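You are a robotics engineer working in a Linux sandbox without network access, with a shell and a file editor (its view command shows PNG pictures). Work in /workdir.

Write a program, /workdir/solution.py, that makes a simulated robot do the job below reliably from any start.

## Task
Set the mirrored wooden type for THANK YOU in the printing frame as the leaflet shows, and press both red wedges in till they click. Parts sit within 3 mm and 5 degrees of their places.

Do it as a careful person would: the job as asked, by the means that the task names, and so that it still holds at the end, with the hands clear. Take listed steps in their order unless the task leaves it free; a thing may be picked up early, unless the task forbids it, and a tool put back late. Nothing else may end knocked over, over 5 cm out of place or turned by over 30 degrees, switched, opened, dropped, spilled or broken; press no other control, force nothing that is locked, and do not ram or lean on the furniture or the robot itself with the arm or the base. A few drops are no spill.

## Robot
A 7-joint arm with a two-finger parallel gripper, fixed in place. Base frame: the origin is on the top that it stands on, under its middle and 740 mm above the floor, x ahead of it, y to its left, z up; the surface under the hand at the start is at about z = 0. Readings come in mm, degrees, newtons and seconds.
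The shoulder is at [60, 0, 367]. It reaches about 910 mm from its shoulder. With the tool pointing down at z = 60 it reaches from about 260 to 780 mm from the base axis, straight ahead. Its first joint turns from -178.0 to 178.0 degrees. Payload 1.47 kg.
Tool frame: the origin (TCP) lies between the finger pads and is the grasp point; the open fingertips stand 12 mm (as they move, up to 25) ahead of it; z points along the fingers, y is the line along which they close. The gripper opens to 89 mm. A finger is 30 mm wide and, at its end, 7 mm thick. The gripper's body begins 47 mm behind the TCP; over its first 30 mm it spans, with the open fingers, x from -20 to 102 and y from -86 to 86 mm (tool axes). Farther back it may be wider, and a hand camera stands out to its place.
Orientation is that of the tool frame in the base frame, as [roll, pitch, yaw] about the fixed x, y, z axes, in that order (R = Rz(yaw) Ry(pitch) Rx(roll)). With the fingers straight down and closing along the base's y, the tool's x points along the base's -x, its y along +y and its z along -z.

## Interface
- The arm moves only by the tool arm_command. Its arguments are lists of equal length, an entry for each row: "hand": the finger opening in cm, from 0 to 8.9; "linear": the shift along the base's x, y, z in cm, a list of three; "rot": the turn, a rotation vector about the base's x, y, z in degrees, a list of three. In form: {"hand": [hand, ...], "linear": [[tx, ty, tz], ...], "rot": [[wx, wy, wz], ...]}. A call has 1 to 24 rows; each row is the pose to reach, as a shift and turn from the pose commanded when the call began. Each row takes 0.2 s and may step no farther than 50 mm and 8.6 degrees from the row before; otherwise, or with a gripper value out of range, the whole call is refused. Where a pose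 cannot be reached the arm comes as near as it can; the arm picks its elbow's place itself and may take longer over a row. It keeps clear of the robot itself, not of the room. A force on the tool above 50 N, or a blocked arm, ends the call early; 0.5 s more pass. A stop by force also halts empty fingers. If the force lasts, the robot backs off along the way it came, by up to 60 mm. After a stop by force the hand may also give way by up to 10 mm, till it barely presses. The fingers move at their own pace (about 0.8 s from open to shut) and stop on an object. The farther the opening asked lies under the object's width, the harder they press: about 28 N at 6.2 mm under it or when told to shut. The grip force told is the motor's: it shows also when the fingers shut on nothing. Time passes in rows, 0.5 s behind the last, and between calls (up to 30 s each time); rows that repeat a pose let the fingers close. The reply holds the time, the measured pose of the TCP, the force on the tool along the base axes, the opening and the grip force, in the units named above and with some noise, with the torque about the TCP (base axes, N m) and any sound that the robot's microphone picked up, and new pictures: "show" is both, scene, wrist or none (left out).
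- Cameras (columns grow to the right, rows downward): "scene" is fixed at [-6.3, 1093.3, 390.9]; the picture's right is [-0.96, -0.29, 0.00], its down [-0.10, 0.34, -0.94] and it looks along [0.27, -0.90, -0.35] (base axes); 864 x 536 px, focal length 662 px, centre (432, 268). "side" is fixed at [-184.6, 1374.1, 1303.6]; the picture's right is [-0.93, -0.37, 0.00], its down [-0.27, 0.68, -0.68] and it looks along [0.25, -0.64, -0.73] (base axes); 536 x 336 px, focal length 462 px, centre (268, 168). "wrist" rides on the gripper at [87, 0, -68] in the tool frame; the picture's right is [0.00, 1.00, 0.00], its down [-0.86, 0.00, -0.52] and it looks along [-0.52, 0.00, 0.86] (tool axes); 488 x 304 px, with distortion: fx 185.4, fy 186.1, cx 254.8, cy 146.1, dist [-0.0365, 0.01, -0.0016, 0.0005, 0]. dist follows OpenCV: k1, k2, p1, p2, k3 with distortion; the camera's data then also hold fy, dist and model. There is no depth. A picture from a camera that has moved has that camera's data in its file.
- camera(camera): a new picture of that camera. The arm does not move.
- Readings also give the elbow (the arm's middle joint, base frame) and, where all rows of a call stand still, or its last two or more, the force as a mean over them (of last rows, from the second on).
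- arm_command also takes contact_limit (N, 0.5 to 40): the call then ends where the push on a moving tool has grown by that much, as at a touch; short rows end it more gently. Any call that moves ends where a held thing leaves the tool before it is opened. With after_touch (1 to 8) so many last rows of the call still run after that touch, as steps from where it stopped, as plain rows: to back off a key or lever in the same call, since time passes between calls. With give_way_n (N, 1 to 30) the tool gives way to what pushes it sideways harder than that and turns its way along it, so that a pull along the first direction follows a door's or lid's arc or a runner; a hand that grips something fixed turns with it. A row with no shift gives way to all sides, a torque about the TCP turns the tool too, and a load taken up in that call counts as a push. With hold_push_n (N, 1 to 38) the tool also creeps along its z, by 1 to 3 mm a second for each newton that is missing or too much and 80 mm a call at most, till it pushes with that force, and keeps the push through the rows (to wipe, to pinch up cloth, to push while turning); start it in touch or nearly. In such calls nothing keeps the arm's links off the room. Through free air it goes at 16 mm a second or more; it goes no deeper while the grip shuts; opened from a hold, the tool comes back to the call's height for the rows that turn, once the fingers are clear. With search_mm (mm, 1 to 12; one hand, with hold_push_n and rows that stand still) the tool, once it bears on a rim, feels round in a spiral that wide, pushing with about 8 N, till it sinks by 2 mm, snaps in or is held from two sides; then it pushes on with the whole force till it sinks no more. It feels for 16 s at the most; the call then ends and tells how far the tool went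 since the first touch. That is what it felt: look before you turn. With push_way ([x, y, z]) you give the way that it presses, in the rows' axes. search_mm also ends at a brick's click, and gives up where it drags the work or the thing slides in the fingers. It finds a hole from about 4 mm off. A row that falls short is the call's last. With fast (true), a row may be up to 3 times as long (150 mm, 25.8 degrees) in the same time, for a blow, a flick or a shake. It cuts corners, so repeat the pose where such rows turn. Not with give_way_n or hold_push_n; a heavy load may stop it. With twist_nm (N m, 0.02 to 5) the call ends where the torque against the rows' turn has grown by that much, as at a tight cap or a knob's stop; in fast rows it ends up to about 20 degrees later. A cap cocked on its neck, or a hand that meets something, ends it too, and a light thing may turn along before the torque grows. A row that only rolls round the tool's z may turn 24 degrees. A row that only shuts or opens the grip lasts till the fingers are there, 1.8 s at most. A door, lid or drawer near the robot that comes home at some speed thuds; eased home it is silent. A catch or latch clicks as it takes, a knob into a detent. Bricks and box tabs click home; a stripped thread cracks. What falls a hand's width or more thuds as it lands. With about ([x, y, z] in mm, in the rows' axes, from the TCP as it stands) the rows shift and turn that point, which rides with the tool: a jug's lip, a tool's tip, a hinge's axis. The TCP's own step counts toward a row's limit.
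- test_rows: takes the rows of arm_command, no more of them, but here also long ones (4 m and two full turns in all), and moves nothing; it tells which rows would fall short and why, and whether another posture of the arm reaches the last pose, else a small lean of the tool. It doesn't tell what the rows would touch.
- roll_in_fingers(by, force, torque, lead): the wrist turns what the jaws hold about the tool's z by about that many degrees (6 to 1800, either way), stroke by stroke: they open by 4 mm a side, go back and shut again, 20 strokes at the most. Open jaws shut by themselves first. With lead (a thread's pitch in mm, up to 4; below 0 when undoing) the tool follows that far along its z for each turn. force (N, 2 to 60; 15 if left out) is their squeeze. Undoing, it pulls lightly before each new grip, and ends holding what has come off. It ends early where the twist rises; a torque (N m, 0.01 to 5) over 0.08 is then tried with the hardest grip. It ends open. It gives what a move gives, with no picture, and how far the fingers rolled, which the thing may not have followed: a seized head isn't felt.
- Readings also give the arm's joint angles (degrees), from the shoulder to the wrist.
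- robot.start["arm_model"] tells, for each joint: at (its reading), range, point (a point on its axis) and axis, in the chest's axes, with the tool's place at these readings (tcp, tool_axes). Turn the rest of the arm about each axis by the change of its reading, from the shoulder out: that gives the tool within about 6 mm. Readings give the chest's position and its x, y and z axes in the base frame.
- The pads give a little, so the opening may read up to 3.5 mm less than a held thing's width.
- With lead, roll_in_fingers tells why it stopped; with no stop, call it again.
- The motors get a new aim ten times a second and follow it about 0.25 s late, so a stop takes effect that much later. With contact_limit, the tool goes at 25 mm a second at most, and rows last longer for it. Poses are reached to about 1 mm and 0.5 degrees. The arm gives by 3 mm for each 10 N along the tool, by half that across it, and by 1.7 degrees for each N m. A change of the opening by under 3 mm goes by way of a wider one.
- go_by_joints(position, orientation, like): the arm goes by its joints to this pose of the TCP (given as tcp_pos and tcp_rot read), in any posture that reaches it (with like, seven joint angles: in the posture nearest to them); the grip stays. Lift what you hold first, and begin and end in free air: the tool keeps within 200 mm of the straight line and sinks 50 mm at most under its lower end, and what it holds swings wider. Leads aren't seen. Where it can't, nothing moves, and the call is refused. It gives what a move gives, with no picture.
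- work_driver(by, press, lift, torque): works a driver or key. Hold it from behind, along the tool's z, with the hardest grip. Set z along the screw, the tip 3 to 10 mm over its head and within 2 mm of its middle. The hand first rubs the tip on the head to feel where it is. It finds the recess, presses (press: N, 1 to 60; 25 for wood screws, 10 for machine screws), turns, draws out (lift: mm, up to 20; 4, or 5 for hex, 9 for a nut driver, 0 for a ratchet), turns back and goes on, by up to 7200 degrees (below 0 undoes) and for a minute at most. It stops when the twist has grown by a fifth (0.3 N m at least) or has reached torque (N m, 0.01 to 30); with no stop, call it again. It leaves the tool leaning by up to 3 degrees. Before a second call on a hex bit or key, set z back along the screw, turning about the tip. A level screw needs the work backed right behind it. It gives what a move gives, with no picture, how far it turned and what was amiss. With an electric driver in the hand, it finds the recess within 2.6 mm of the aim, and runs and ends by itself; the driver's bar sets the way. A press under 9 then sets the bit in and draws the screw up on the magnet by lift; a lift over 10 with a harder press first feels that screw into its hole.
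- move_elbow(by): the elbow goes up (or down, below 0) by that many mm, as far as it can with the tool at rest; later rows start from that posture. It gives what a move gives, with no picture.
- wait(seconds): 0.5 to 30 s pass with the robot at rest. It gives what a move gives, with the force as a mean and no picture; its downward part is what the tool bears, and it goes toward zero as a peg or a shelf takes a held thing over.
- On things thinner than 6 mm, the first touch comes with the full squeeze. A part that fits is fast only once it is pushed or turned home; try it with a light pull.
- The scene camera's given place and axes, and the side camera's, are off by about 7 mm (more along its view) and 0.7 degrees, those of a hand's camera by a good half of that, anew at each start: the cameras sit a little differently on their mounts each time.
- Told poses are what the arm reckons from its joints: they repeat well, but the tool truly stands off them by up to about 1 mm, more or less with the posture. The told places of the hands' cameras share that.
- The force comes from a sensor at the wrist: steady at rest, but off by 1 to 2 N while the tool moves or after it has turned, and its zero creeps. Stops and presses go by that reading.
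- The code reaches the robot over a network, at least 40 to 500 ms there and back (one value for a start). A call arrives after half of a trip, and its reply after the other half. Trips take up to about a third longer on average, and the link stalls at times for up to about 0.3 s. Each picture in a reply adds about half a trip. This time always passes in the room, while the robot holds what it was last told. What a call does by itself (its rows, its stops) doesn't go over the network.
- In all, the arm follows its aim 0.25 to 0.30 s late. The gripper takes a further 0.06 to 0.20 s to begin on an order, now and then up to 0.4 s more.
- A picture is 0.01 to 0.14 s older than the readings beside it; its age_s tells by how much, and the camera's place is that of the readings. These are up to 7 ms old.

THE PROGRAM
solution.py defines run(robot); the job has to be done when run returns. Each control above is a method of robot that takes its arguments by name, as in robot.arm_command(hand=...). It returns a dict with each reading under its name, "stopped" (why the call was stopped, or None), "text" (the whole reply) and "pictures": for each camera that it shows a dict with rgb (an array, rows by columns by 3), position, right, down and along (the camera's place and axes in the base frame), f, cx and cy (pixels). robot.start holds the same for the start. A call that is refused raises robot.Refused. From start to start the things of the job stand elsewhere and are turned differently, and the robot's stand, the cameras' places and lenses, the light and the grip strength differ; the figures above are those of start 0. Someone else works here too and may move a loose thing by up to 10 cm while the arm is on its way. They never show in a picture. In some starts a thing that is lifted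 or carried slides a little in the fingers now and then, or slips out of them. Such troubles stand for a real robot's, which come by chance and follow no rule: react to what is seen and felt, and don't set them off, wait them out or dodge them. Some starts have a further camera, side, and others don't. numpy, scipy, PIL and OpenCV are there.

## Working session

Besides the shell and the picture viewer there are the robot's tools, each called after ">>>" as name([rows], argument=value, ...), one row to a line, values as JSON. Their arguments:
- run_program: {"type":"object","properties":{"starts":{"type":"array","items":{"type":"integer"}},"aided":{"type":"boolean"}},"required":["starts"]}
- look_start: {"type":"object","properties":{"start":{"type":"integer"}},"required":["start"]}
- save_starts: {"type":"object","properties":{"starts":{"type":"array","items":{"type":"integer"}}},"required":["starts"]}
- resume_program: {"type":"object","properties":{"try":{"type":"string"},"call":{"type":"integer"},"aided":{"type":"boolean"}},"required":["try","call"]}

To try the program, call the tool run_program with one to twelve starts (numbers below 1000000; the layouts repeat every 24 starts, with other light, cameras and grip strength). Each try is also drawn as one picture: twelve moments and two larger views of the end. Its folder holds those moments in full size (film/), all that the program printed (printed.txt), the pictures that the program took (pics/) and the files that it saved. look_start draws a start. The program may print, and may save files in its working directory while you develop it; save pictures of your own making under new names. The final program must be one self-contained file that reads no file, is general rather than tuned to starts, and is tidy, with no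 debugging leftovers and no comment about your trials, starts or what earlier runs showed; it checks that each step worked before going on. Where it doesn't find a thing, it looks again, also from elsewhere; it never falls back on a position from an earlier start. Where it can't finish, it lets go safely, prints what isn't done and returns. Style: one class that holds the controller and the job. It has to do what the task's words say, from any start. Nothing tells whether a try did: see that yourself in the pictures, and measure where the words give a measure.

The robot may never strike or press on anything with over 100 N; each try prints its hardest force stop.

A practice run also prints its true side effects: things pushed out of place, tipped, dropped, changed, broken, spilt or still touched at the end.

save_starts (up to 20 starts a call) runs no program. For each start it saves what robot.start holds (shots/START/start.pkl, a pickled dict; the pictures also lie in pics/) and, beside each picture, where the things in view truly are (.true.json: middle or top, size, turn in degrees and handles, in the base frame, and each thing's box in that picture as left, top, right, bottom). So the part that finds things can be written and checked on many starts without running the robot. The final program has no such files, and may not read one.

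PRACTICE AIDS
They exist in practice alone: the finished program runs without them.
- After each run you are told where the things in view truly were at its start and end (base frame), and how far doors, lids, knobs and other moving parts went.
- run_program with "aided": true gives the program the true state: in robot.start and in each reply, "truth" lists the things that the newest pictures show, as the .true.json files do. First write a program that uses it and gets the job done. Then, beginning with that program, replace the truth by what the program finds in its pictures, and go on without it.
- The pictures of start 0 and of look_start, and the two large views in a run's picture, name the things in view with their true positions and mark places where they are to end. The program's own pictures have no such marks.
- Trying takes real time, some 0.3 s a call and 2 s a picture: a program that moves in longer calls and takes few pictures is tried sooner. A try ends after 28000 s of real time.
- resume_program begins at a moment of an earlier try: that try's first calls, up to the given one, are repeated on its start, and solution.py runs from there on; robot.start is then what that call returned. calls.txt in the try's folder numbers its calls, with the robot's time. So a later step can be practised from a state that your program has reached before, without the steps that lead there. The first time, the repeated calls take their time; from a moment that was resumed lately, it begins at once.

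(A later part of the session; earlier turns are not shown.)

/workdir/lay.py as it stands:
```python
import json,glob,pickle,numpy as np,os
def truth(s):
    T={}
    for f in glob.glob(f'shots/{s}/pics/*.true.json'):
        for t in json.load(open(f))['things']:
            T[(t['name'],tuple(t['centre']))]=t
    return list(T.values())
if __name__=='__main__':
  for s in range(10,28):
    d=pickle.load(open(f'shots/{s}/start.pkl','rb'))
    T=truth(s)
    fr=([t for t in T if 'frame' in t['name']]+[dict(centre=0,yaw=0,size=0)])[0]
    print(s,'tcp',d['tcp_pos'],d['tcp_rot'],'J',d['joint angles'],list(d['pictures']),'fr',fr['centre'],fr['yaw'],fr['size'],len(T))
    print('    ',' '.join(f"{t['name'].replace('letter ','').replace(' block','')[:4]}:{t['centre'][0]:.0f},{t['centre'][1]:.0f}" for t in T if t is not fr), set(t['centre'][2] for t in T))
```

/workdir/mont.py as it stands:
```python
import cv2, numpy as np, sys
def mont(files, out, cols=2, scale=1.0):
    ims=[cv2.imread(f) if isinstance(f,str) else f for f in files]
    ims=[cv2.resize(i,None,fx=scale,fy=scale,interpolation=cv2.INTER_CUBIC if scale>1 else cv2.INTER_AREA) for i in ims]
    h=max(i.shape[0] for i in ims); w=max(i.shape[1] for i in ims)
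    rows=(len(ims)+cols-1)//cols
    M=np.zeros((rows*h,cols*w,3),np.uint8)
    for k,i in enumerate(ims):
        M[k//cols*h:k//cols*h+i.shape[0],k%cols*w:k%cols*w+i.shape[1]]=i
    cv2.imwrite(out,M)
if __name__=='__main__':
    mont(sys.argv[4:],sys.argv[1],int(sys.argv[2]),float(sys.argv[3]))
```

View /workdir/v/a.png

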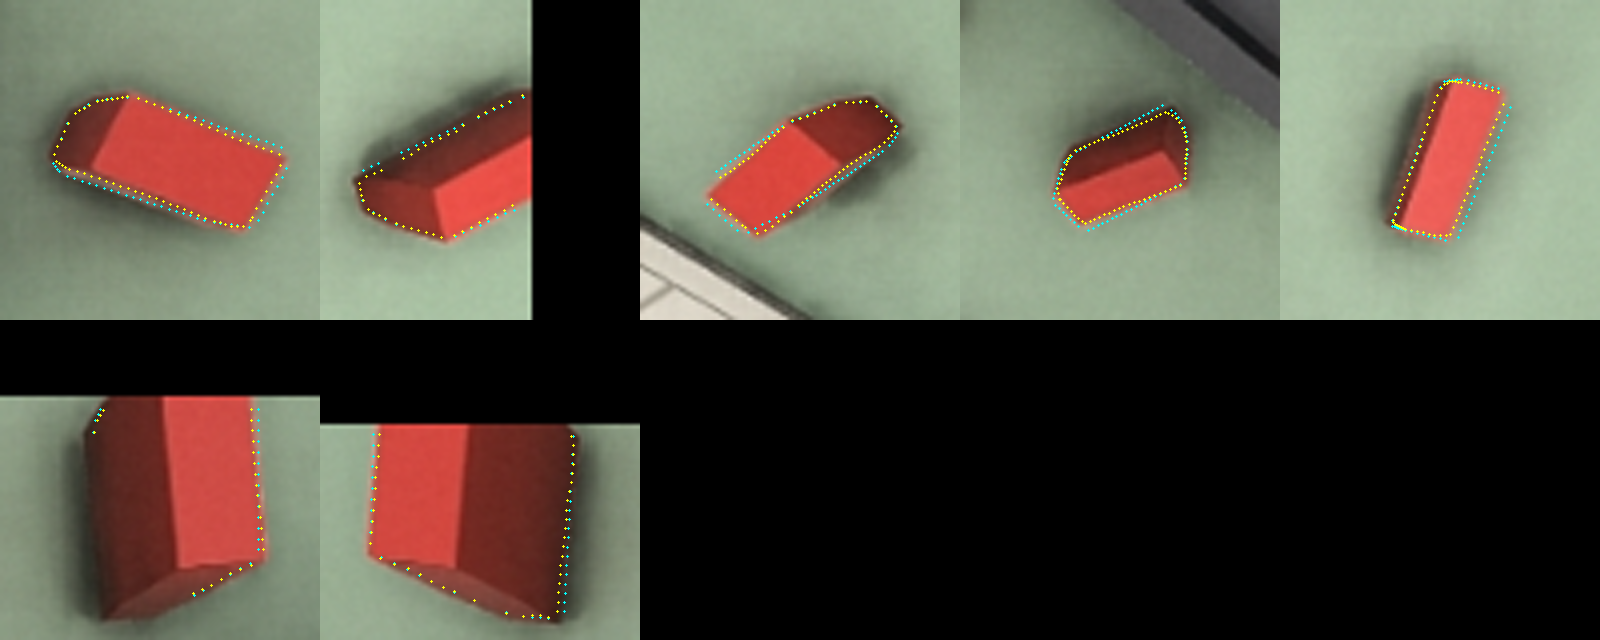

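```bash
cd /workdir; ls; cat src/head.py
```

```text
base.py
cal0.py
ex.py
geo.py
gl.py
lay.py
mont.py
pics
runs
shots
solution.py
src
start0
t1.py
t2.py
t3.py
tv.py
v
"""Sets the mirrored type for THANK YOU in the printing frame and locks both rows.

Lengths are in mm, angles in degrees, and poses are 4 x 4 matrices in the robot's base frame.
A piece's own axes start in the middle of its foot: z is up and y points to the top of its
letter. The frame's x runs along the rows, away from the red bar, and its y to the top row.
"""
from itertools import product
from types import SimpleNamespace as Record

import cv2
import numpy as np
from numpy.linalg import inv, norm
from scipy.optimize import least_squares

# The leaflet's rows, each from the closed end of the frame on. D is the diamond block.
ROWS = ((33.5, "THANK"), (-33.5, "YOUD"))
WEDGE = "wedge"

# The frame and its pieces.
FRAME_X, FRAME_Y, WALL_TOP, FLOOR, ROW_END = 104.7, 68.0, 18.0, 8.0, 90.6
SIZE = {kind: np.array([width, 40.0, 23.0]) for kind, width in
        dict(T=30, H=33, A=34, N=35, K=32, Y=34, O=36, U=31, D=64, E=29, L=28).items()}
SIZE[WEDGE] = np.array([16.0, 39.0, 21.0])
SHOULDER_Z = 21.0  # the wooden face on which a letter stands
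WEDGE_PROFILE = [(-5, 0), (5, 0), (8, 7), (8, 21), (-8, 21), (-8, 7)]
SYMMETRIC = ("H", "N", "O", "D", WEDGE)

# Outlines of the raised faces as seen from above: counterclockwise, holes clockwise.
GLYPHS = {
    "T": [[(-3.25, -17.5), (3.25, -17.5), (3.25, 11), (12.5, 11), (12.5, 17.5), (-12.5, 17.5),
           (-12.5, 11), (-3.25, 11)]],
    "H": [[(-14, -17.5), (-7.5, -17.5), (-7.5, -3.25), (7.5, -3.25), (7.5, -17.5), (14, -17.5),
           (14, 17.5), (7.5, 17.5), (7.5, 3.25), (-7.5, 3.25), (-7.5, 17.5), (-14, 17.5)]],
    "A": [[(-14.5, -17.5), (-8.6, -17.5), (-5.9, -10), (5.9, -10), (8.6, -17.5), (14.5, -17.5),
           (14.5, -15), (3.7, 17.5), (-3.7, 17.5), (-14.5, -15)],
          [(-3.6, -3.5), (0, 6.5), (3.6, -3.5)]],
    "N": [[(-15, -17.5), (-8.9, -17.5), (8.5, 4.6), (8.5, -17.5), (15, -17.5), (15, 17.5),
           (8.9, 17.5), (-8.5, -4.6), (-8.5, 17.5), (-15, 17.5)]],
    "K": [[(13.5, 17.5), (7, 17.5), (7, 4.6), (-6.6, 17.5), (-13.5, 17.5), (-13.5, 15.2), (2.3, 0),
           (-13.5, -15.2), (-13.5, -17.5), (-6.6, -17.5), (7, -4.6), (7, -17.5), (13.5, -17.5)]],
    "Y": [[(-3.25, -17.5), (3.25, -17.5), (3.25, -1.3), (14.5, 14.3), (14.5, 17.5), (8.8, 17.5),
           (0, 5.3), (-8.8, 17.5), (-14.5, 17.5), (-14.5, 14.3), (-3.25, -1.3)]],
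    "O": [[(-8.5, -17.5), (8.5, -17.5), (15.5, -10.5), (15.5, 10.5), (8.5, 17.5), (-8.5, 17.5),
           (-15.5, 10.5), (-15.5, -10.5)],
          [(-6, -11), (-9, -8), (-9, 8), (-6, 11), (6, 11), (9, 8), (9, -8), (6, -11)]],
    "U": [[(-13, 17.5), (-13, -11), (-6.8, -17.5), (6.8, -17.5), (13, -11), (13, 17.5), (6.5, 17.5),
           (6.5, -8.5), (4, -11), (-4, -11), (-6.5, -8.5), (-6.5, 17.5)]],
    "D": [[(12, 0), (0, 17), (-12, 0), (0, -17)], [(28, 0), (21, 10), (14, 0), (21, -10)],
          [(-14, 0), (-21, 10), (-28, 0), (-21, -10)]],
    "E": [[(-12, -17.5), (12, -17.5), (12, 17.5), (-12, 17.5), (-12, 11), (5.5, 11), (5.5, 3.25),
           (-8.3, 3.25), (-8.3, -3.25), (5.5, -3.25), (5.5, -11), (-12, -11)]],
    "L": [[(-11.5, -17.5), (11.5, -17.5), (11.5, 17.5), (5, 17.5), (5, -11), (-11.5, -11)]],
}

# The leaflet's stand, from the middle of the sheet's lower edge.
SHEET_HALF, SHEET_LENGTH, SHEET_LEAN, STAND_DEPTH = 210.0, 300.0, 28.0, 195.0

# What the table shows of the frame and of the sheet: colour, x from and to, y from and to, weight.
FRAME_STENCIL = [("red", -106, -89, -64, 64, 1.5), ("grey", -84, 100, -62, 62, 1.0),
                 ("cloth", -100, 100, 80, 100, 0.4), ("cloth", -100, 100, -100, -80, 0.4),
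                 ("cloth", 117, 137, -64, 64, 0.4), ("cloth", -137, -117, -64, 64, 0.4)]
SHEET_STENCIL = [("paper", -205, 205, 0, 20, 1.5), ("cloth", -205, 205, -20, 0, 1.5),
                 ("cloth", -270, -212, -15, 10, 0.6), ("cloth", 212, 270, -15, 10, 0.6)]
CLOTH_RGB = np.array([135.0, 156.0, 130.0])
CELL = 4.0
MAP_X, MAP_Y = np.arange(-400, 1100, CELL), np.arange(-1000, 1100, CELL)

# The robot: boxes are (low corner, high corner).
SHOULDER = np.array([60.0, 0.0, 367.0])
PLATE = ((-135, -132, 62), (136, 217, 101))
COLUMN = ((0, -60, 101), (120, 60, 420))
HAND_BOXES = [((-22, -50, -70), (28, 50, -47)), ((-36, -52, -150), (38, 52, -70)),
              ((-57, -20, -118), (-30, 20, -70)), ((74, -14, -100), (112, 14, -60)),
              ((38, -8, -135), (80, 8, -85)), ((-42, -42, -290), (42, 42, -150))]
CAMERA_AT = np.array([87.0, 0.0, -68.0])
OPENINGS, TIP_LEADS = (0, 20, 34, 40, 46, 55, 65, 89), (24.4, 25.4, 24.8, 24.2, 23.5, 22, 20.2, 12.3)
WIDE_OPEN = 88.0
GRIP_DEPTH = 12.0  # how far the fingertips reach down a block's side
LIFT = 45.0        # height of a carried piece's foot over the table


def pose(position=(0, 0, 0), turn=(0, 0, 0)):
    """The pose with this position and rotation vector."""
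    matrix = np.eye(4)
    matrix[:3, :3] = cv2.Rodrigues(np.radians(np.asarray(turn, float)))[0]
    matrix[:3, 3] = position
    return matrix


def flat(x, y, z=0.0, yaw=0.0):
    """An upright pose."""
    return pose((x, y, z), (0, 0, yaw))


def downward(x, y, z, yaw):
    """A tool pose with the fingers straight down and the camera on the side that yaw names."""
    return flat(x, y, z, yaw) @ np.diag([1.0, -1.0, -1.0, 1.0])


def apply(matrix, points):
    return np.asarray(points, float) @ matrix[:3, :3].T + matrix[:3, 3]


def turn_of(matrix):
    return np.degrees(cv2.Rodrigues(np.ascontiguousarray(matrix[:3, :3]))[0].ravel())


def yaw_of(matrix):
    return np.degrees(np.arctan2(matrix[1, 0] - matrix[0, 1], matrix[0, 0] + matrix[1, 1]))


def tilt_of(matrix):
    return np.degrees(np.arccos(np.clip(matrix[2, 2], -1, 1)))


def wrap(angle, period=360.0):
    return (angle + period / 2) % period - period / 2


def corners(box):
    return np.array(list(product(*zip(*box))), float)


def skin(box, spacing):
    """Points spread over the surface of a box."""
    axes = [np.linspace(a, b, int(np.ceil((b - a) / spacing)) + 1) for a, b in zip(*box)]
    points = np.stack(np.meshgrid(*axes), -1).reshape(-1, 3)
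    return points[(np.isclose(points, box[0]) | np.isclose(points, box[1])).any(1)]


def box_of(kind):
    x, y, z = SIZE[kind]
    return (-x / 2, -y / 2, 0.0), (x / 2, y / 2, z)


def box_distance(points, where, box):
    """Signed distance of points from a box that stands at the pose where."""
    low, high = np.asarray(box, float)
    out = np.abs(apply(inv(where), points) - (low + high) / 2) - (high - low) / 2
    return norm(np.maximum(out, 0), axis=-1) + np.minimum(out.max(-1), 0)
```

```bash
cd /workdir; cat src/see.py; cat tv.py; cat base.py
```

```text
    # ------------------------------------------------------------------ pictures

    def read_picture(self, picture, on_hand):
        """Balances a picture's colours on the green table and sorts its pixels by colour."""
        rgb = picture["rgb"].astype(np.float32)
        soft = cv2.blur(rgb, (5, 5))[::2, ::2].reshape(-1, 3)
        r, g, b = soft.T
        table = (g > r) & (g - (r + b) / 2 > 0.06 * g) & (g > 45)
        if table.sum() > 300:
            self.tint = np.median(soft[table], axis=0)
        rgb *= (CLOTH_RGB / self.tint).astype(np.float32)
        r, g, b = np.moveaxis(cv2.GaussianBlur(rgb, (0, 0), 0.6), 2, 0)
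        total = r + g + b + 25
        warm, rosy, leafy = (r - b) / total, (r - g) / total, (2 * g - r - b) / total
        red = (rosy > 0.21) & (leafy < -0.12)
        wood = (warm > 0.115) & (rosy > 0.02) & ~red & (leafy > -0.1)
        cloth = (leafy > 0.055) & (rosy < -0.015) & (total > 135)
        plain = ~(red | wood | cloth)
        axes = np.stack([picture["right"], picture["down"], picture["along"]], 1)
        u, _, vt = np.linalg.svd(axes)
        told = pose(picture["position"])
        told[:3, :3] = u @ vt
        view = Record(
            told=told, on_hand=on_hand, tool=self.tool, shape=r.shape,
            focal=np.array([picture["f"], picture.get("fy", picture["f"])]),
            centre=np.array([picture["cx"], picture["cy"]]),
            dist=np.array(picture.get("dist", np.zeros(5)), float), opening=self.width,
            colour=dict(red=red, wood=wood, cloth=cloth, grey=plain, paper=plain & (total > 330)),
            # Each of these steps up by about one or more on entering what it names.
            signal=dict(wood=5 * np.clip(warm, 0, 0.25) * ~red, red=3 * np.maximum(rosy, 0.1),
                        ink=-r / cv2.dilate(r, np.ones((9, 9))).clip(30) * 1.6,
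                        frame=-(g / 110 + 4 * leafy.clip(0, 0.12))))
        view.hidden = self.hand_mask(view)
        return view

    def camera(self, view):
        return view.told @ self.mount if view.on_hand else view.told

    def project(self, view, points):
        """Pixels of points in the base frame; those behind the camera land far outside."""
        local = apply(inv(self.camera(view)), points)
        depth = np.maximum(local[..., 2], 0.25 * norm(local[..., :2], axis=-1) + 1e-6)
        x, y = local[..., 0] / depth, local[..., 1] / depth
        k1, k2, p1, p2, k3 = view.dist
        rr = x * x + y * y
        near = np.minimum(rr, 3.5)
        gain = 1 + near * (k1 + near * (k2 + near * k3))
        return view.centre + view.focal * np.stack(
            [x * gain + 2 * p1 * x * y + p2 * (rr + 2 * x * x),
             y * gain + p1 * (rr + 2 * y * y) + 2 * p2 * x * y], -1)

    def on_level(self, view, pixel, z):
        """The point at height z that a pixel shows, or None above the horizon."""
        (fx, fy), (cx, cy) = view.focal, view.centre
        lens = np.array([[fx, 0, cx], [0, fy, cy], [0, 0, 1]])
        x, y = cv2.undistortPoints(np.array([[pixel]], float), lens, view.dist).ravel()
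        camera = self.camera(view)
        ray = camera[:3, :3] @ (x, y, 1)
        return camera[:3, 3] + ray * (z - camera[2, 3]) / ray[2] if ray[2] < -0.15 else None

    @staticmethod
    def sample(image, pixels, outside=0.0):
        grid = pixels.astype(np.float32).reshape(-1, pixels.shape[-2], 2)
        values = cv2.remap(image.astype(np.float32, copy=False), grid, None, cv2.INTER_LINEAR,
                           borderValue=outside)
        return values.reshape(pixels.shape[:-1])

    def cover(self, view, solids, grow=0):
        """The pixels that convex solids, given by their corners, take up."""
        mask = np.zeros(view.shape, np.uint8)
        for points in solids:
            pairs = (points[:, None] + points[None]).reshape(-1, 3) / 2
            hull = cv2.convexHull((self.project(view, pairs) * 16).astype(np.int32))
            cv2.fillConvexPoly(mask, hull, 1, shift=4)
        return cv2.dilate(mask, np.ones((2 * grow + 1,) * 2, np.uint8)).astype(bool)

    def hand_mask(self, view):
        boxes = self.finger_boxes(view.opening) + HAND_BOXES[:1 if view.on_hand else None]
        return self.cover(view, [apply(view.tool, corners(box)) for box in boxes])

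    def off_table_mask(self, view):
        """Pixels that show the hand, the robot's stand or the leaflet."""
        solids = [corners(PLATE), corners(COLUMN)]
        if self.sheet is not None:
            solids.append(apply(self.sheet_face(), corners(
                ((-SHEET_HALF, 0, 3), (SHEET_HALF, 1, SHEET_LENGTH)))))
        camera = inv(self.camera(view))
        in_front = [points for points in solids if apply(camera, points)[:, 2].max() > 0]
        mask = view.hidden.copy()
        for points in in_front:
            between = (points[:, None] * 0.75 + points[None] * 0.25).reshape(-1, 3)
            cloud = np.concatenate([between, (points[:, None] + points[None]).reshape(-1, 3) / 2])
            cloud = cloud[apply(camera, cloud)[:, 2] > 5]
            if len(cloud) > 2:
                patch = np.zeros(view.shape, np.uint8)
                cv2.fillConvexPoly(patch, cv2.convexHull(self.project(view, cloud).astype(np.int32)), 1)
                mask |= patch.astype(bool) & ~view.colour["cloth"]
        return mask

    # ------------------------------------------------------------------ fitting outlines

    @staticmethod
    def prism(outline, low, high, signal, spacing, axes=(0, 1, 2)):
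        """Points along a prism's edges, as rows: place, direction, the normals of both faces."""
        ring = np.array([(*corner, 0.0) for corner in outline])
        up, edges = np.array([0.0, 0.0, 1.0]), []
        ways = np.roll(ring, -1, 0) - ring
        sides = np.cross(ways / norm(ways, axis=1)[:, None], up)
        for i, (a, way, side) in enumerate(zip(ring, ways, sides)):
            edges += [(a + high * up, way, side, up), (a + low * up, way, side, -up),
                      (a + low * up, (high - low) * up, side, sides[i - 1])]
        rows = []
        for start, way, first, second in edges:
            length = norm(way)
            if length > 4:
                for step in np.linspace(1.5, length - 1.5, max(2, round(length / spacing))):
                    rows.append((start + way * step / length, way / length, first, second))
        return signal, np.array(rows)[..., axes]

    def make_shapes(self):
        def rectangle(x0, x1, y):
            return [(x0, -y), (x1, -y), (x1, y), (x0, y)]

        shapes = {WEDGE: [self.prism(WEDGE_PROFILE, -19.5, 19.5, "red", 2, (0, 2, 1))]}
        for kind, outlines in GLYPHS.items():
            x, y, top = SIZE[kind]
            shapes[kind] = [self.prism(rectangle(-x / 2, x / 2, y / 2), 0, SHOULDER_Z, "wood", 3)]
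            ink = [self.prism(outline, SHOULDER_Z, top, "ink", 2)[1] for outline in outlines]
            shapes[kind].append(("ink", np.concatenate(ink)))
        _, body = self.prism(rectangle(-FRAME_X, FRAME_X, FRAME_Y), 0, WALL_TOP, "frame", 4)
        _, bar = self.prism(rectangle(-FRAME_X, -ROW_END, FRAME_Y), FLOOR, WALL_TOP, "red", 4)
        shapes["frame"] = [("frame", body[(body[:, 0, 0] > -ROW_END) | (body[:, 0, 2] == 0)]),
                           ("red", bar[(bar[:, 0, 0] < -ROW_END - 1) | (bar[:, 0, 2] == WALL_TOP)])]
        return shapes

    def trace(self, view, kind, where, reach):
        """Looks for a thing's outline within reach pixels of where it should be.

        Returns the outline points found, their pixels and normals, and how many were in view.
        """
        eye = apply(inv(where), self.camera(view)[:3, 3])
        steps = np.arange(-reach - 1, reach + 1.01, 0.5)
        found, expected = [np.zeros((0, 7))], 0
        for signal, edges in self.shapes[kind]:
            facing = np.einsum("nij,nj->ni", edges[:, 2:], eye - edges[:, 0]) > 0
            edges = edges[facing[:, 0] != facing[:, 1]]
            if not len(edges) or signal == "ink" and eye[2] < SIZE[kind][2] + 10:
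                continue
            at, way = edges[:, 0], edges[:, 1]
            pixel, ahead, out = self.project(view, apply(
                where, [at, at + 0.2 * way, at + 0.2 * (edges[:, 2] + edges[:, 3])]))
            normal = (ahead - pixel)[:, ::-1] * (1, -1)
            normal *= (np.sign(((out - pixel) * normal).sum(1)) / (norm(normal, axis=1) + 1e-9))[:, None]
            line = pixel[:, None] + normal[:, None] * steps[:, None]
            inside = ((line > 1) & (line < np.array(view.shape[::-1]) - 2)).all((1, 2))
            shown = inside & (self.sample(view.hidden, (pixel - 2 * normal)[None])[0] < 0.5)
            profile = self.sample(view.signal[signal], line)
            drop = profile[:, :-4] - profile[:, 4:]
            weight = drop * (1 - 0.4 * (steps[2:-2] / reach) ** 2)
            best = weight.argmax(1)
            near = np.abs(np.arange(drop.shape[1]) - best[:, None]) <= 3
            peak = (drop * near).max(1)
            mass = np.maximum(drop - 0.6 * peak[:, None], 0) * near + 1e-9
            offset = mass @ steps[2:-2] / mass.sum(1)
            good = shown & (peak > 0.22)
            if signal == "frame":
                beyond = pixel + normal * (offset[:, None] + 2.5)
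                good &= self.sample(view.colour["cloth"], beyond[None])[0] > 0.5
            found.append(np.c_[at, pixel + normal * offset[:, None], normal][good])
            expected += shown.sum()
        return np.concatenate(found), expected

    def fit(self, views, kind, guess, spread, reaches=(5, 2.5, 1.5), calibrate=False):
        """Fits a thing's outline to pictures; returns its pose and the share of it that matches.

        spread is how far it may be from the guess along and about its own axes (0: fixed).
        With calibrate, the hand camera's place on its mount is fitted too.
        """
        spread = np.r_[spread, np.array([4, 4, 4, 0.6, 0.6, 0.6]) * calibrate]
        free, state = spread > 0, np.zeros(12)
        if calibrate:
            state[6:] = np.r_[self.mount[:3, 3], turn_of(self.mount)]

        def place(values):
            state[free] = values
            if calibrate:
                self.mount = pose(state[6:9], state[9:])
            return guess @ pose(state[:3], state[3:6])

        def errors(values):
            where = place(values)
            misses = [((self.project(view, apply(where, hit[:, :3])) - hit[:, 3:5]) * hit[:, 5:]).sum(1)
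                      for view, (hit, _) in zip(views, traces)]
            return np.concatenate(misses + [values / spread[free] * 0.5])

        for reach in reaches:
            traces = [self.trace(view, kind, place(state[free]), reach) for view in views]
            if sum(len(hit) for hit, _ in traces) < 12:
                return guess, 0.0
            result = least_squares(errors, state[free], loss="soft_l1" if reach > 3 else "cauchy",
                                   f_scale=0.3 + 0.15 * reach, max_nfev=8, diff_step=None)
            state[free] = result.x
        matched = (np.abs(result.fun[:-free.sum()]) < 0.8).sum()
        return place(result.x), matched / max(sum(count for _, count in traces), 30)

    # ------------------------------------------------------------------ finding the frame and the leaflet

    def table_maps(self, views, z):
        """For each colour, a plan of the level z: +1 where the pictures show it, -1 where not."""
        cells = np.stack(np.broadcast_arrays(MAP_X[None], MAP_Y[:, None], z), -1)
        maps, total = dict.fromkeys(views[0].colour, 0.0), 0.05
        for view in views:
            pixels = self.project(view, cells)
            hidden = view.hidden | self.cover(view, [corners(PLATE)]) * (not view.on_hand)
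            trust = (1 - self.sample(hidden, pixels, 1.0)) * (1.0 if view.on_hand else 0.25)
            total = total + trust
            for name, mask in view.colour.items():
                maps[name] = maps[name] + trust * (2 * self.sample(mask, pixels) - 1)
        return {name: (votes / total).astype(np.float32) for name, votes in maps.items()}

    @staticmethod
    def match_stencil(maps, stencil, yaws):
        """The pose at which a stencil best fits the plans, and how well (at most 1)."""
        half = int(max(np.hypot(max(-x0, x1), max(-y0, y1)) for _, x0, x1, y0, y1, _ in stencil) / CELL)
        span = np.arange(-half, half + 1) * CELL
        best = (-np.inf, None)
        for yaw in yaws:
            grid = np.stack(np.broadcast_arrays(span[None], span[:, None], 0.0), -1)
            x, y, _ = np.moveaxis(apply(flat(0, 0, 0, -yaw), grid), 2, 0)
            kernels = {}
            for name, x0, x1, y0, y1, weight in stencil:
                area = (x >= x0) & (x < x1) & (y >= y0) & (y < y1)
                kernels[name] = kernels.get(name, 0) + np.float32(weight) * area / area.sum()
            score = sum(cv2.filter2D(maps[name], -1, kernel.astype(np.float32),
                                     borderType=cv2.BORDER_CONSTANT) for name, kernel in kernels.items())
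            row, column = np.unravel_index(score.argmax(), score.shape)
            if score[row, column] > best[0]:
                best = (score[row, column], flat(MAP_X[column], MAP_Y[row], 0, yaw))
        return best[1], best[0] / sum(entry[-1] for entry in stencil)

    def find_on_table(self, views, stencil, z, near=None):
        maps = self.table_maps(views, z)
        if near is None:
            near, _ = self.match_stencil(maps, stencil, np.arange(0, 360, 6))
        return self.match_stencil(maps, stencil, yaw_of(near) + np.arange(-5, 6))

    def sheet_face(self):
        return self.sheet @ pose(turn=(-SHEET_LEAN, 0, 0))

    # ------------------------------------------------------------------ finding pieces

    @staticmethod
    def wood_share(kind, x, y):
        """1 where the point (x, y) of a block's top is bare wood, 0 where it is letter."""
        image = np.ones((400, 400), np.uint8)
        cv2.fillPoly(image, [np.int32(np.array(outline) * 64 + 3200) for outline in GLYPHS[kind]], 0, shift=4)
        grid = np.stack([x, y], -1).astype(np.float32) * 4 + 200
        return cv2.remap(cv2.GaussianBlur(image.astype(np.float32), (0, 0), 3.5), grid, None,
                         cv2.INTER_LINEAR, borderValue=1)

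    def make_templates(self):
        """Each letter at each turn, as 2 mm cells: its pattern and the cells that it covers."""
        span = np.arange(-26, 27, 2.0)
        grid = np.stack(np.broadcast_arrays(span[None], span[:, None], 0.0), -1)
        names, patterns, covers = [], [], []
        for kind in GLYPHS:
            for yaw in np.arange(0, 180 if kind in SYMMETRIC else 360, 7.5):
                x, y, _ = np.moveaxis(apply(flat(0, 0, 0, -yaw), grid), 2, 0)
                top = (np.abs(x) < SIZE[kind][0] / 2 - 0.5) & (np.abs(y) < SIZE[kind][1] / 2 - 0.5)
                pattern = self.wood_share(kind, x, y)
                pattern = (pattern - pattern[top].mean()) * top
                names.append((kind, yaw))
                patterns.append(pattern.ravel() / norm(pattern))
                covers.append(top.ravel())
        return names, np.array(patterns, np.float32).T, np.array(covers, np.float32).T

    def likeness(self, view, kind, where):
        """How well the picture shows this letter at this pose: a correlation, at most 1."""
        width, length, top = SIZE[kind]
        x, y = np.meshgrid(np.arange(1 - width / 2, width / 2), np.arange(1 - length / 2, length / 2))
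        pixels = self.project(view, apply(where, np.stack([x, y, 0 * x + top - 1], -1)))
        shown = self.sample(view.hidden, pixels, 1.0) < 0.5
        seen = self.sample(view.signal["wood"] - view.signal["ink"], pixels)[shown]
        if shown.mean() < 0.75 or seen.std() < 0.1:
            return 0.0
        green = self.sample(view.colour["cloth"], pixels)[shown].mean()
        return np.corrcoef(seen, self.wood_share(kind, x, y)[shown])[0, 1] - green

    def find_letters(self, view, ignore, level):
        """The blocks that stand letter up at this level, outside the pixels to ignore."""
        eye = self.camera(view)[:3, 3]
        span = np.arange(-1, 1, 1 / min(0.8 * (eye[2] - level), 250)) * min(1.6 * (eye[2] - level), 500)
        middle = eye + self.camera(view)[:3, 2] * (eye[2] - level) * 0.5
        cells = np.stack(np.broadcast_arrays(middle[0] + span[None], middle[1] + span[:, None],
                                             level + SHOULDER_Z + 1), -1)
        pixels = self.project(view, cells)
        wood = self.sample(view.colour["wood"] & ~ignore, pixels)
        other = self.sample(view.colour["cloth"] | view.colour["red"] | ignore, pixels, 1.0)
        shade = self.sample(view.signal["wood"] - view.signal["ink"], pixels)
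        contrast = cv2.blur(shade ** 2, (13, 13)) - cv2.blur(shade, (13, 13)) ** 2
        likely = (cv2.blur(wood, (17, 17)) > 0.2) & (cv2.blur(other, (13, 13)) < 0.06) & (contrast > 0.04)
        rows, columns = np.nonzero(likely[13:-13, 13:-13])
        if not len(rows):
            return []

        def windows(image):
            return np.lib.stride_tricks.sliding_window_view(image, (27, 27))[rows, columns].reshape(len(rows), -1)

        names, patterns, covers = self.templates
        seen = windows(shade)
        count = covers.sum(0)
        scatter = np.maximum(seen ** 2 @ covers - (seen @ covers) ** 2 / count, 1.0)
        score = seen @ patterns / np.sqrt(scatter) - 1.5 * (windows(other) @ covers) / count
        places, found = cells[rows + 13, columns + 13], []
        while score.max() > 0.5:
            best = np.unravel_index(score.argmax(), score.shape)[0]
            apart = norm(places - places[best], axis=1)
            local = np.where(apart[:, None] < 9, score, -1)
            tried = {}
            for index in np.argsort(-local.max(0))[:25]:
                kind, yaw = names[index]
                if kind not in tried and len(tried) < 3 and local[:, index].max() > score.max() - 0.15:
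                    guess = flat(*places[local[:, index].argmax()][:2], level, yaw)
                    where, _ = self.fit([view], kind, guess, (3, 3, 0, 0, 0, 6), (2.5, 1.5))
                    tried[kind] = Record(kind=kind, pose=where, match=self.likeness(view, kind, where))
            winner = max(tried.values(), key=lambda piece: piece.match)
            if winner.match > 0.72:
                found.append(winner)
            score[apart < (28 if winner.match > 0.72 else 12)] = -1
        return found

    def blobs(self, view, mask, z):
        """Patches of a mask that are the size of a piece: their place at height z and pixels."""
        count, labels, stats, centres = cv2.connectedComponentsWithStats(mask.astype(np.uint8))
        eye, found = self.camera(view), []
        for label in range(1, count):
            point = self.on_level(view, centres[label], z) if stats[label, 4] > 12 else None
            if point is not None:
                depth = apply(inv(eye), point)[2]
                area = stats[label, 4] * depth ** 3 / norm(point - eye[:3, 3]) / view.focal.prod()
                if 150 < area < 7000:
                    found.append((point, labels == label))
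        return found

    def overlap(self, view, kind, where, patch):
        drawn = self.cover(view, [apply(where, self.solid(kind))]) & ~view.hidden
        return (drawn & patch).sum() / max((drawn | patch).sum(), 1)

    @staticmethod
    def solid(kind):
        if kind == WEDGE:
            return np.array([(x, y, z) for x, z in WEDGE_PROFILE for y in (-19.5, 19.5)], float)
        return corners(box_of(kind))

    def find_wedges(self, view, ignore, level):
        found = []
        for point, patch in self.blobs(view, view.colour["red"] & ~ignore, level + 11):
            guesses = [flat(*point[:2], level, yaw) for yaw in range(0, 180, 15)]
            guess = max(guesses, key=lambda where: self.overlap(view, WEDGE, where, patch))
            where, _ = self.fit([view], WEDGE, guess, (3, 3, 0, 0, 0, 10), (4, 2, 1.5))
            match = self.overlap(view, WEDGE, where, patch)
            if match > 0.7:
                found.append(Record(kind=WEDGE, pose=where, match=match))
        return found

    @staticmethod
    def tip_lead(opening):
        return np.interp(opening, OPENINGS, TIP_LEADS)

    def finger_boxes(self, opening):
        """Fingertip, finger and linkage of both sides, in the tool's frame."""
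        inner, tip = opening / 2, self.tip_lead(opening)
        one = [((-15, inner, tip - 16), (15, inner + 7.5, tip)),
               ((-15, inner, tip - 45), (15, inner + 13, tip - 16)),
               ((-18, inner + 3, tip - 62), (18, inner + 24, tip - 42)),
               ((-18, inner + 15, -90), (18, 64 + opening / 4, tip - 58))]
        return one + [((a[0], -b[1], a[2]), (b[0], -a[1], b[2])) for a, b in one]
import sys,pickle,time,glob,json
src=open('src/head.py').read()+'class V:\n'+open('src/see.py').read()
exec(src)
from scipy.spatial.transform import Rotation as Rot
from lay import truth
from mont import mont
np.set_printoptions(suppress=True,linewidth=200,precision=2)
v=V(); v.mount=np.eye(4); v.sheet=None; v.tint=CLOTH_RGB; v.shapes=v.make_shapes(); v.templates=v.make_templates()
def views(d):
    v.tool=pose(d['tcp_pos']); v.tool[:3,:3]=Rot.from_euler('xyz',d['tcp_rot'],degrees=True).as_matrix(); v.width=d['gripper_width']
    out={}
    for n,p in d['pictures'].items(): out[n]=v.read_picture(p,n=='wrist'); out[n].rgb=p['rgb']
    return out
def classes(w):
    im=np.zeros(w.shape+(3,),np.uint8)
    for n,c in (('grey',(70,70,70)),('paper',(230,230,230)),('cloth',(60,160,60)),('wood',(40,170,240)),('red',(0,0,255))): im[w.colour[n]]=c
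    e=cv2.Canny(w.hidden.astype(np.uint8)*255,50,100)>0; im[e]=(255,0,255)
    return im
def tp(name,s):
    for k in (s%24,s%24+24,s):
        for t in truth(k):
            if t['name']==name: return t
def overlay(w,items,k=5,half=45,reach=2):
    c=v.project(w,apply(items[0][1],[[0,0,11]]))[0]; x0,y0=int(c[0])-half,int(c[1])-half
    pad=cv2.copyMakeBorder(w.rgb[...,::-1],200,200,200,200,cv2.BORDER_CONSTANT)
    im=cv2.resize(pad[y0+200:y0+200+2*half,x0+200:x0+200+2*half],None,fx=k,fy=k,interpolation=cv2.INTER_CUBIC)
    for kind,where in items:
        hit,n=v.trace(w,kind,where,reach)
        for P,col in ((v.project(w,apply(where,hit[:,:3])),(255,255,0)),(hit[:,3:5],(0,255,255))):
            for p in P: cv2.circle(im,tuple(int(round(a)) for a in (p-(x0,y0)+.5)*k-.5),1,col,-1)
    return im
import numpy as np, pickle, cv2
from scipy.spatial.transform import Rotation as Rot
def down(yaw):
    """tool pointing down, its x (camera side) along base direction yaw"""
    c,s=np.cos(np.radians(yaw)),np.sin(np.radians(yaw))
    return np.array([[c,s,0],[s,-c,0],[0,0,-1.]])
class B:
    def __init__(s,robot):
        s.r=robot; s.last=robot.start; s.hand=s.last['gripper_width']/10; s.log=[]
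        s.hand=min(8.9,s.hand)
    def pose(s):
        return np.array(s.last['tcp_pos'],float),Rot.from_euler('xyz',s.last['tcp_rot'],degrees=True).as_matrix()
    def go(s,p=None,R=None,hand=None,step=40,show=None,hold=0,**kw):
        p0,R0=s.pose()
        p=p0 if p is None else np.array(p,float); R=R0 if R is None else R
        if hand is not None: s.hand=hand
        w=Rot.from_matrix(R@R0.T).as_rotvec(degrees=True); d=p-p0
        n=int(max(1,np.ceil(np.linalg.norm(d)/step),np.ceil(np.linalg.norm(w)/8.4)))
        f=list(np.arange(1,n+1)/n)+[1]*hold
        if len(f)>24:
            s.go(p0+d/2,Rot.from_rotvec(w/2,degrees=True).as_matrix()@R0,step=step,**kw)
            return s.go(p,R,step=step,show=show,hold=hold,**kw)
        if show: kw['show']=show
        s.last=s.r.arm_command(hand=[s.hand]*len(f),linear=[(d*k/10).tolist() for k in f],rot=[(w*k).tolist() for k in f],**kw)
        s.log.append(s.last)
        L=s.last
        print(len(s.log),'t',L['t'],L['tcp_pos'],L['tcp_rot'],'F',L['force'],'w',L['gripper_width'],L['finger_force'],L['stopped'],L['joint angles'])
        return L
    def save(s):
        pickle.dump([dict(x) for x in s.log],open('log.pkl','wb'))
```

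```bash
cd /workdir; cat t2.py; cat t3.py; cat lay.py; ls runs runs/006*/ runs/006*/pics; cat ex.py
```

```text
exec(open('tv.py').read())
def nm(t): n=t['name']; return WEDGE if 'wedge' in n else 'D' if 'diamond' in n else n[7].upper() if n.startswith('letter') else None
def check(w,T,tag):
    t0=time.time(); ig=v.off_table_mask(w)|v.cover(w,[apply(v.frame,corners(((-FRAME_X,-FRAME_Y,0),(FRAME_X,FRAME_Y,18))))],1)
    F=v.find_letters(w,ig,0)+v.find_wedges(w,ig,0); o=f'{tag} {time.time()-t0:.1f}s'
    for p in F:
        t=min([t for t in T if nm(t)],key=lambda t:norm(p.pose[:2,3]-t['centre'][:2])); d=norm(p.pose[:2,3]-t['centre'][:2])
        a=wrap(yaw_of(p.pose)-t['yaw'],180 if p.kind in SYMMETRIC else 360)
        bad=nm(t)!=p.kind or abs(a)>12 or d>20
        o+=f" {p.kind[0]}{'!!'+nm(t) if bad else ''}({p.match*100:.0f},{d:.0f},{a:.0f})"
    print(o)
for s in range(28):
    W=views(pickle.load(open(f'shots/{s}/start.pkl','rb')))
    import os
    if not os.path.exists(f'shots/{s}/c.pkl'): pickle.dump((v.find_on_table(list(W.values()),FRAME_STENCIL,15)[0],v.find_on_table(list(W.values()),SHEET_STENCIL,0)[0]),open(f'shots/{s}/c.pkl','wb'))
    v.frame,v.sheet=pickle.load(open(f'shots/{s}/c.pkl','rb'))
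    check(W['wrist'],truth(s)+truth(s%24),s)
L=[l for l in pickle.load(open('runs/005_start1/log.pkl','rb')) if 'wrist' in l.get('pictures',{})]
v.frame,v.sheet=pickle.load(open('shots/1/c.pkl','rb'))
Ws=[views(l)['wrist'] for l in L]
f,q=v.fit([Ws[i] for i in (0,2,5,8,11,12,13,15)],'frame',v.frame,(20,20,0,0,0,3),(16,8,4,2,1.5),True); print(f[:2,3],yaw_of(f),q,v.mount[:3,3],turn_of(v.mount)); v.frame=f
Ws=[views(l)['wrist'] for l in L]
for i in range(0,26,2): check(Ws[i],truth(1)+truth(25),i)
exec(open('tv.py').read())
L=[l for l in pickle.load(open('runs/005_start1/log.pkl','rb')) if 'wrist' in l.get('pictures',{})]
v.frame,v.sheet=pickle.load(open('shots/1/c.pkl','rb'))
v.mount=pose([2.01,3.94,2.06],[-.32,-.05,-.18]); v.frame=flat(420,245)
ims=[]
for i in (0,2,8,15,18,22):
    w=views(L[i])['wrist']
    ig=v.off_table_mask(w)|v.cover(w,[apply(v.frame,corners(((-FRAME_X,-FRAME_Y,0),(FRAME_X,FRAME_Y,18))))],1)
    for p in v.find_wedges(w,ig,0): ims.append(overlay(w,[(WEDGE,p.pose)],4,40)); print(i,p.pose[:2,3],yaw_of(p.pose),p.match)
mont(ims,'v/a.png',5,1)
import json,glob,pickle,numpy as np,os
def truth(s):
    T={}
    for f in glob.glob(f'shots/{s}/pics/*.true.json'):
        for t in json.load(open(f))['things']:
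            T[(t['name'],tuple(t['centre']))]=t
    return list(T.values())
if __name__=='__main__':
  for s in range(10,28):
    d=pickle.load(open(f'shots/{s}/start.pkl','rb'))
    T=truth(s)
    fr=([t for t in T if 'frame' in t['name']]+[dict(centre=0,yaw=0,size=0)])[0]
    print(s,'tcp',d['tcp_pos'],d['tcp_rot'],'J',d['joint angles'],list(d['pictures']),'fr',fr['centre'],fr['yaw'],fr['size'],len(T))
    print('    ',' '.join(f"{t['name'].replace('letter ','').replace(' block','')[:4]}:{t['centre'][0]:.0f},{t['centre'][1]:.0f}" for t in T if t is not fr), set(t['centre'][2] for t in T))
runs:
003_start0
004_start0
005_start1
006_start0
007_start0

runs/006_start0/:
calls.txt
film
film.png
log.pkl
pics
printed.txt
solution.py

runs/006_start0/pics:
000_scene.json
000_scene.png
000_side.json
000_side.png
000_wrist.json
000_wrist.png
013_wrist.json
013_wrist.png
019_wrist.json
019_wrist.png
020_wrist.json
020_wrist.png
028_wrist.json
028_wrist.png
029_wrist.json
029_wrist.png
032_wrist.json
032_wrist.png
033_wrist.json
033_wrist.png
036_wrist.json
036_wrist.png
037_wrist.json
037_wrist.png
044_wrist.json
044_wrist.png
045_wrist.json
045_wrist.png
052_wrist.json
052_wrist.png
054_wrist.json
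054_wrist.png
057_wrist.json
057_wrist.png
076_wrist.json
076_wrist.png
def run(robot):
    b=B(robot)
    R=down(13); b.go([329,436,80],R,hand=5.6,show='wrist',hold=2)
    t=[t for t in b.last['truth'] if t['name']=='letter h block'][0]; R=down(t['yaw']+180); c=t['centre']
    b.go([c[0],c[1],80],R)
    b.go([c[0],c[1],36],R); b.go(hand=0,hold=2)
    b.go([c[0],c[1],75]); 
    R=down(90)
    b.go([228.5,340,75],R)
    for dx in (0,.7,1.2,1.7,2.2,3,-.7,-1.2,-1.7,-2.2,-3):
        b.go([228.5+dx,340,58],R); b.go([228.5+dx,340,56],R); p=b.pose()[0]
        L=b.go(p+[0,0,-9],step=1,contact_limit=6)
        print('## dx',dx,p,'->',L['tcp_pos'],L['force'],L['torque'],bool(L['stopped']))
        b.go(b.pose()[0]+[0,0,6])
    b.go([228.5,340,75],R)
    for k in range(3):
      for d in (1,1,1,1,1,-1,-1,-1,-1,-1):
        L=robot.arm_command(hand=[0],linear=[[d*.03,0,0]],rot=[[0,0,0]]); print('## step',d,L['tcp_pos'],L['tcp_rot'])
      break
    b.save()
```

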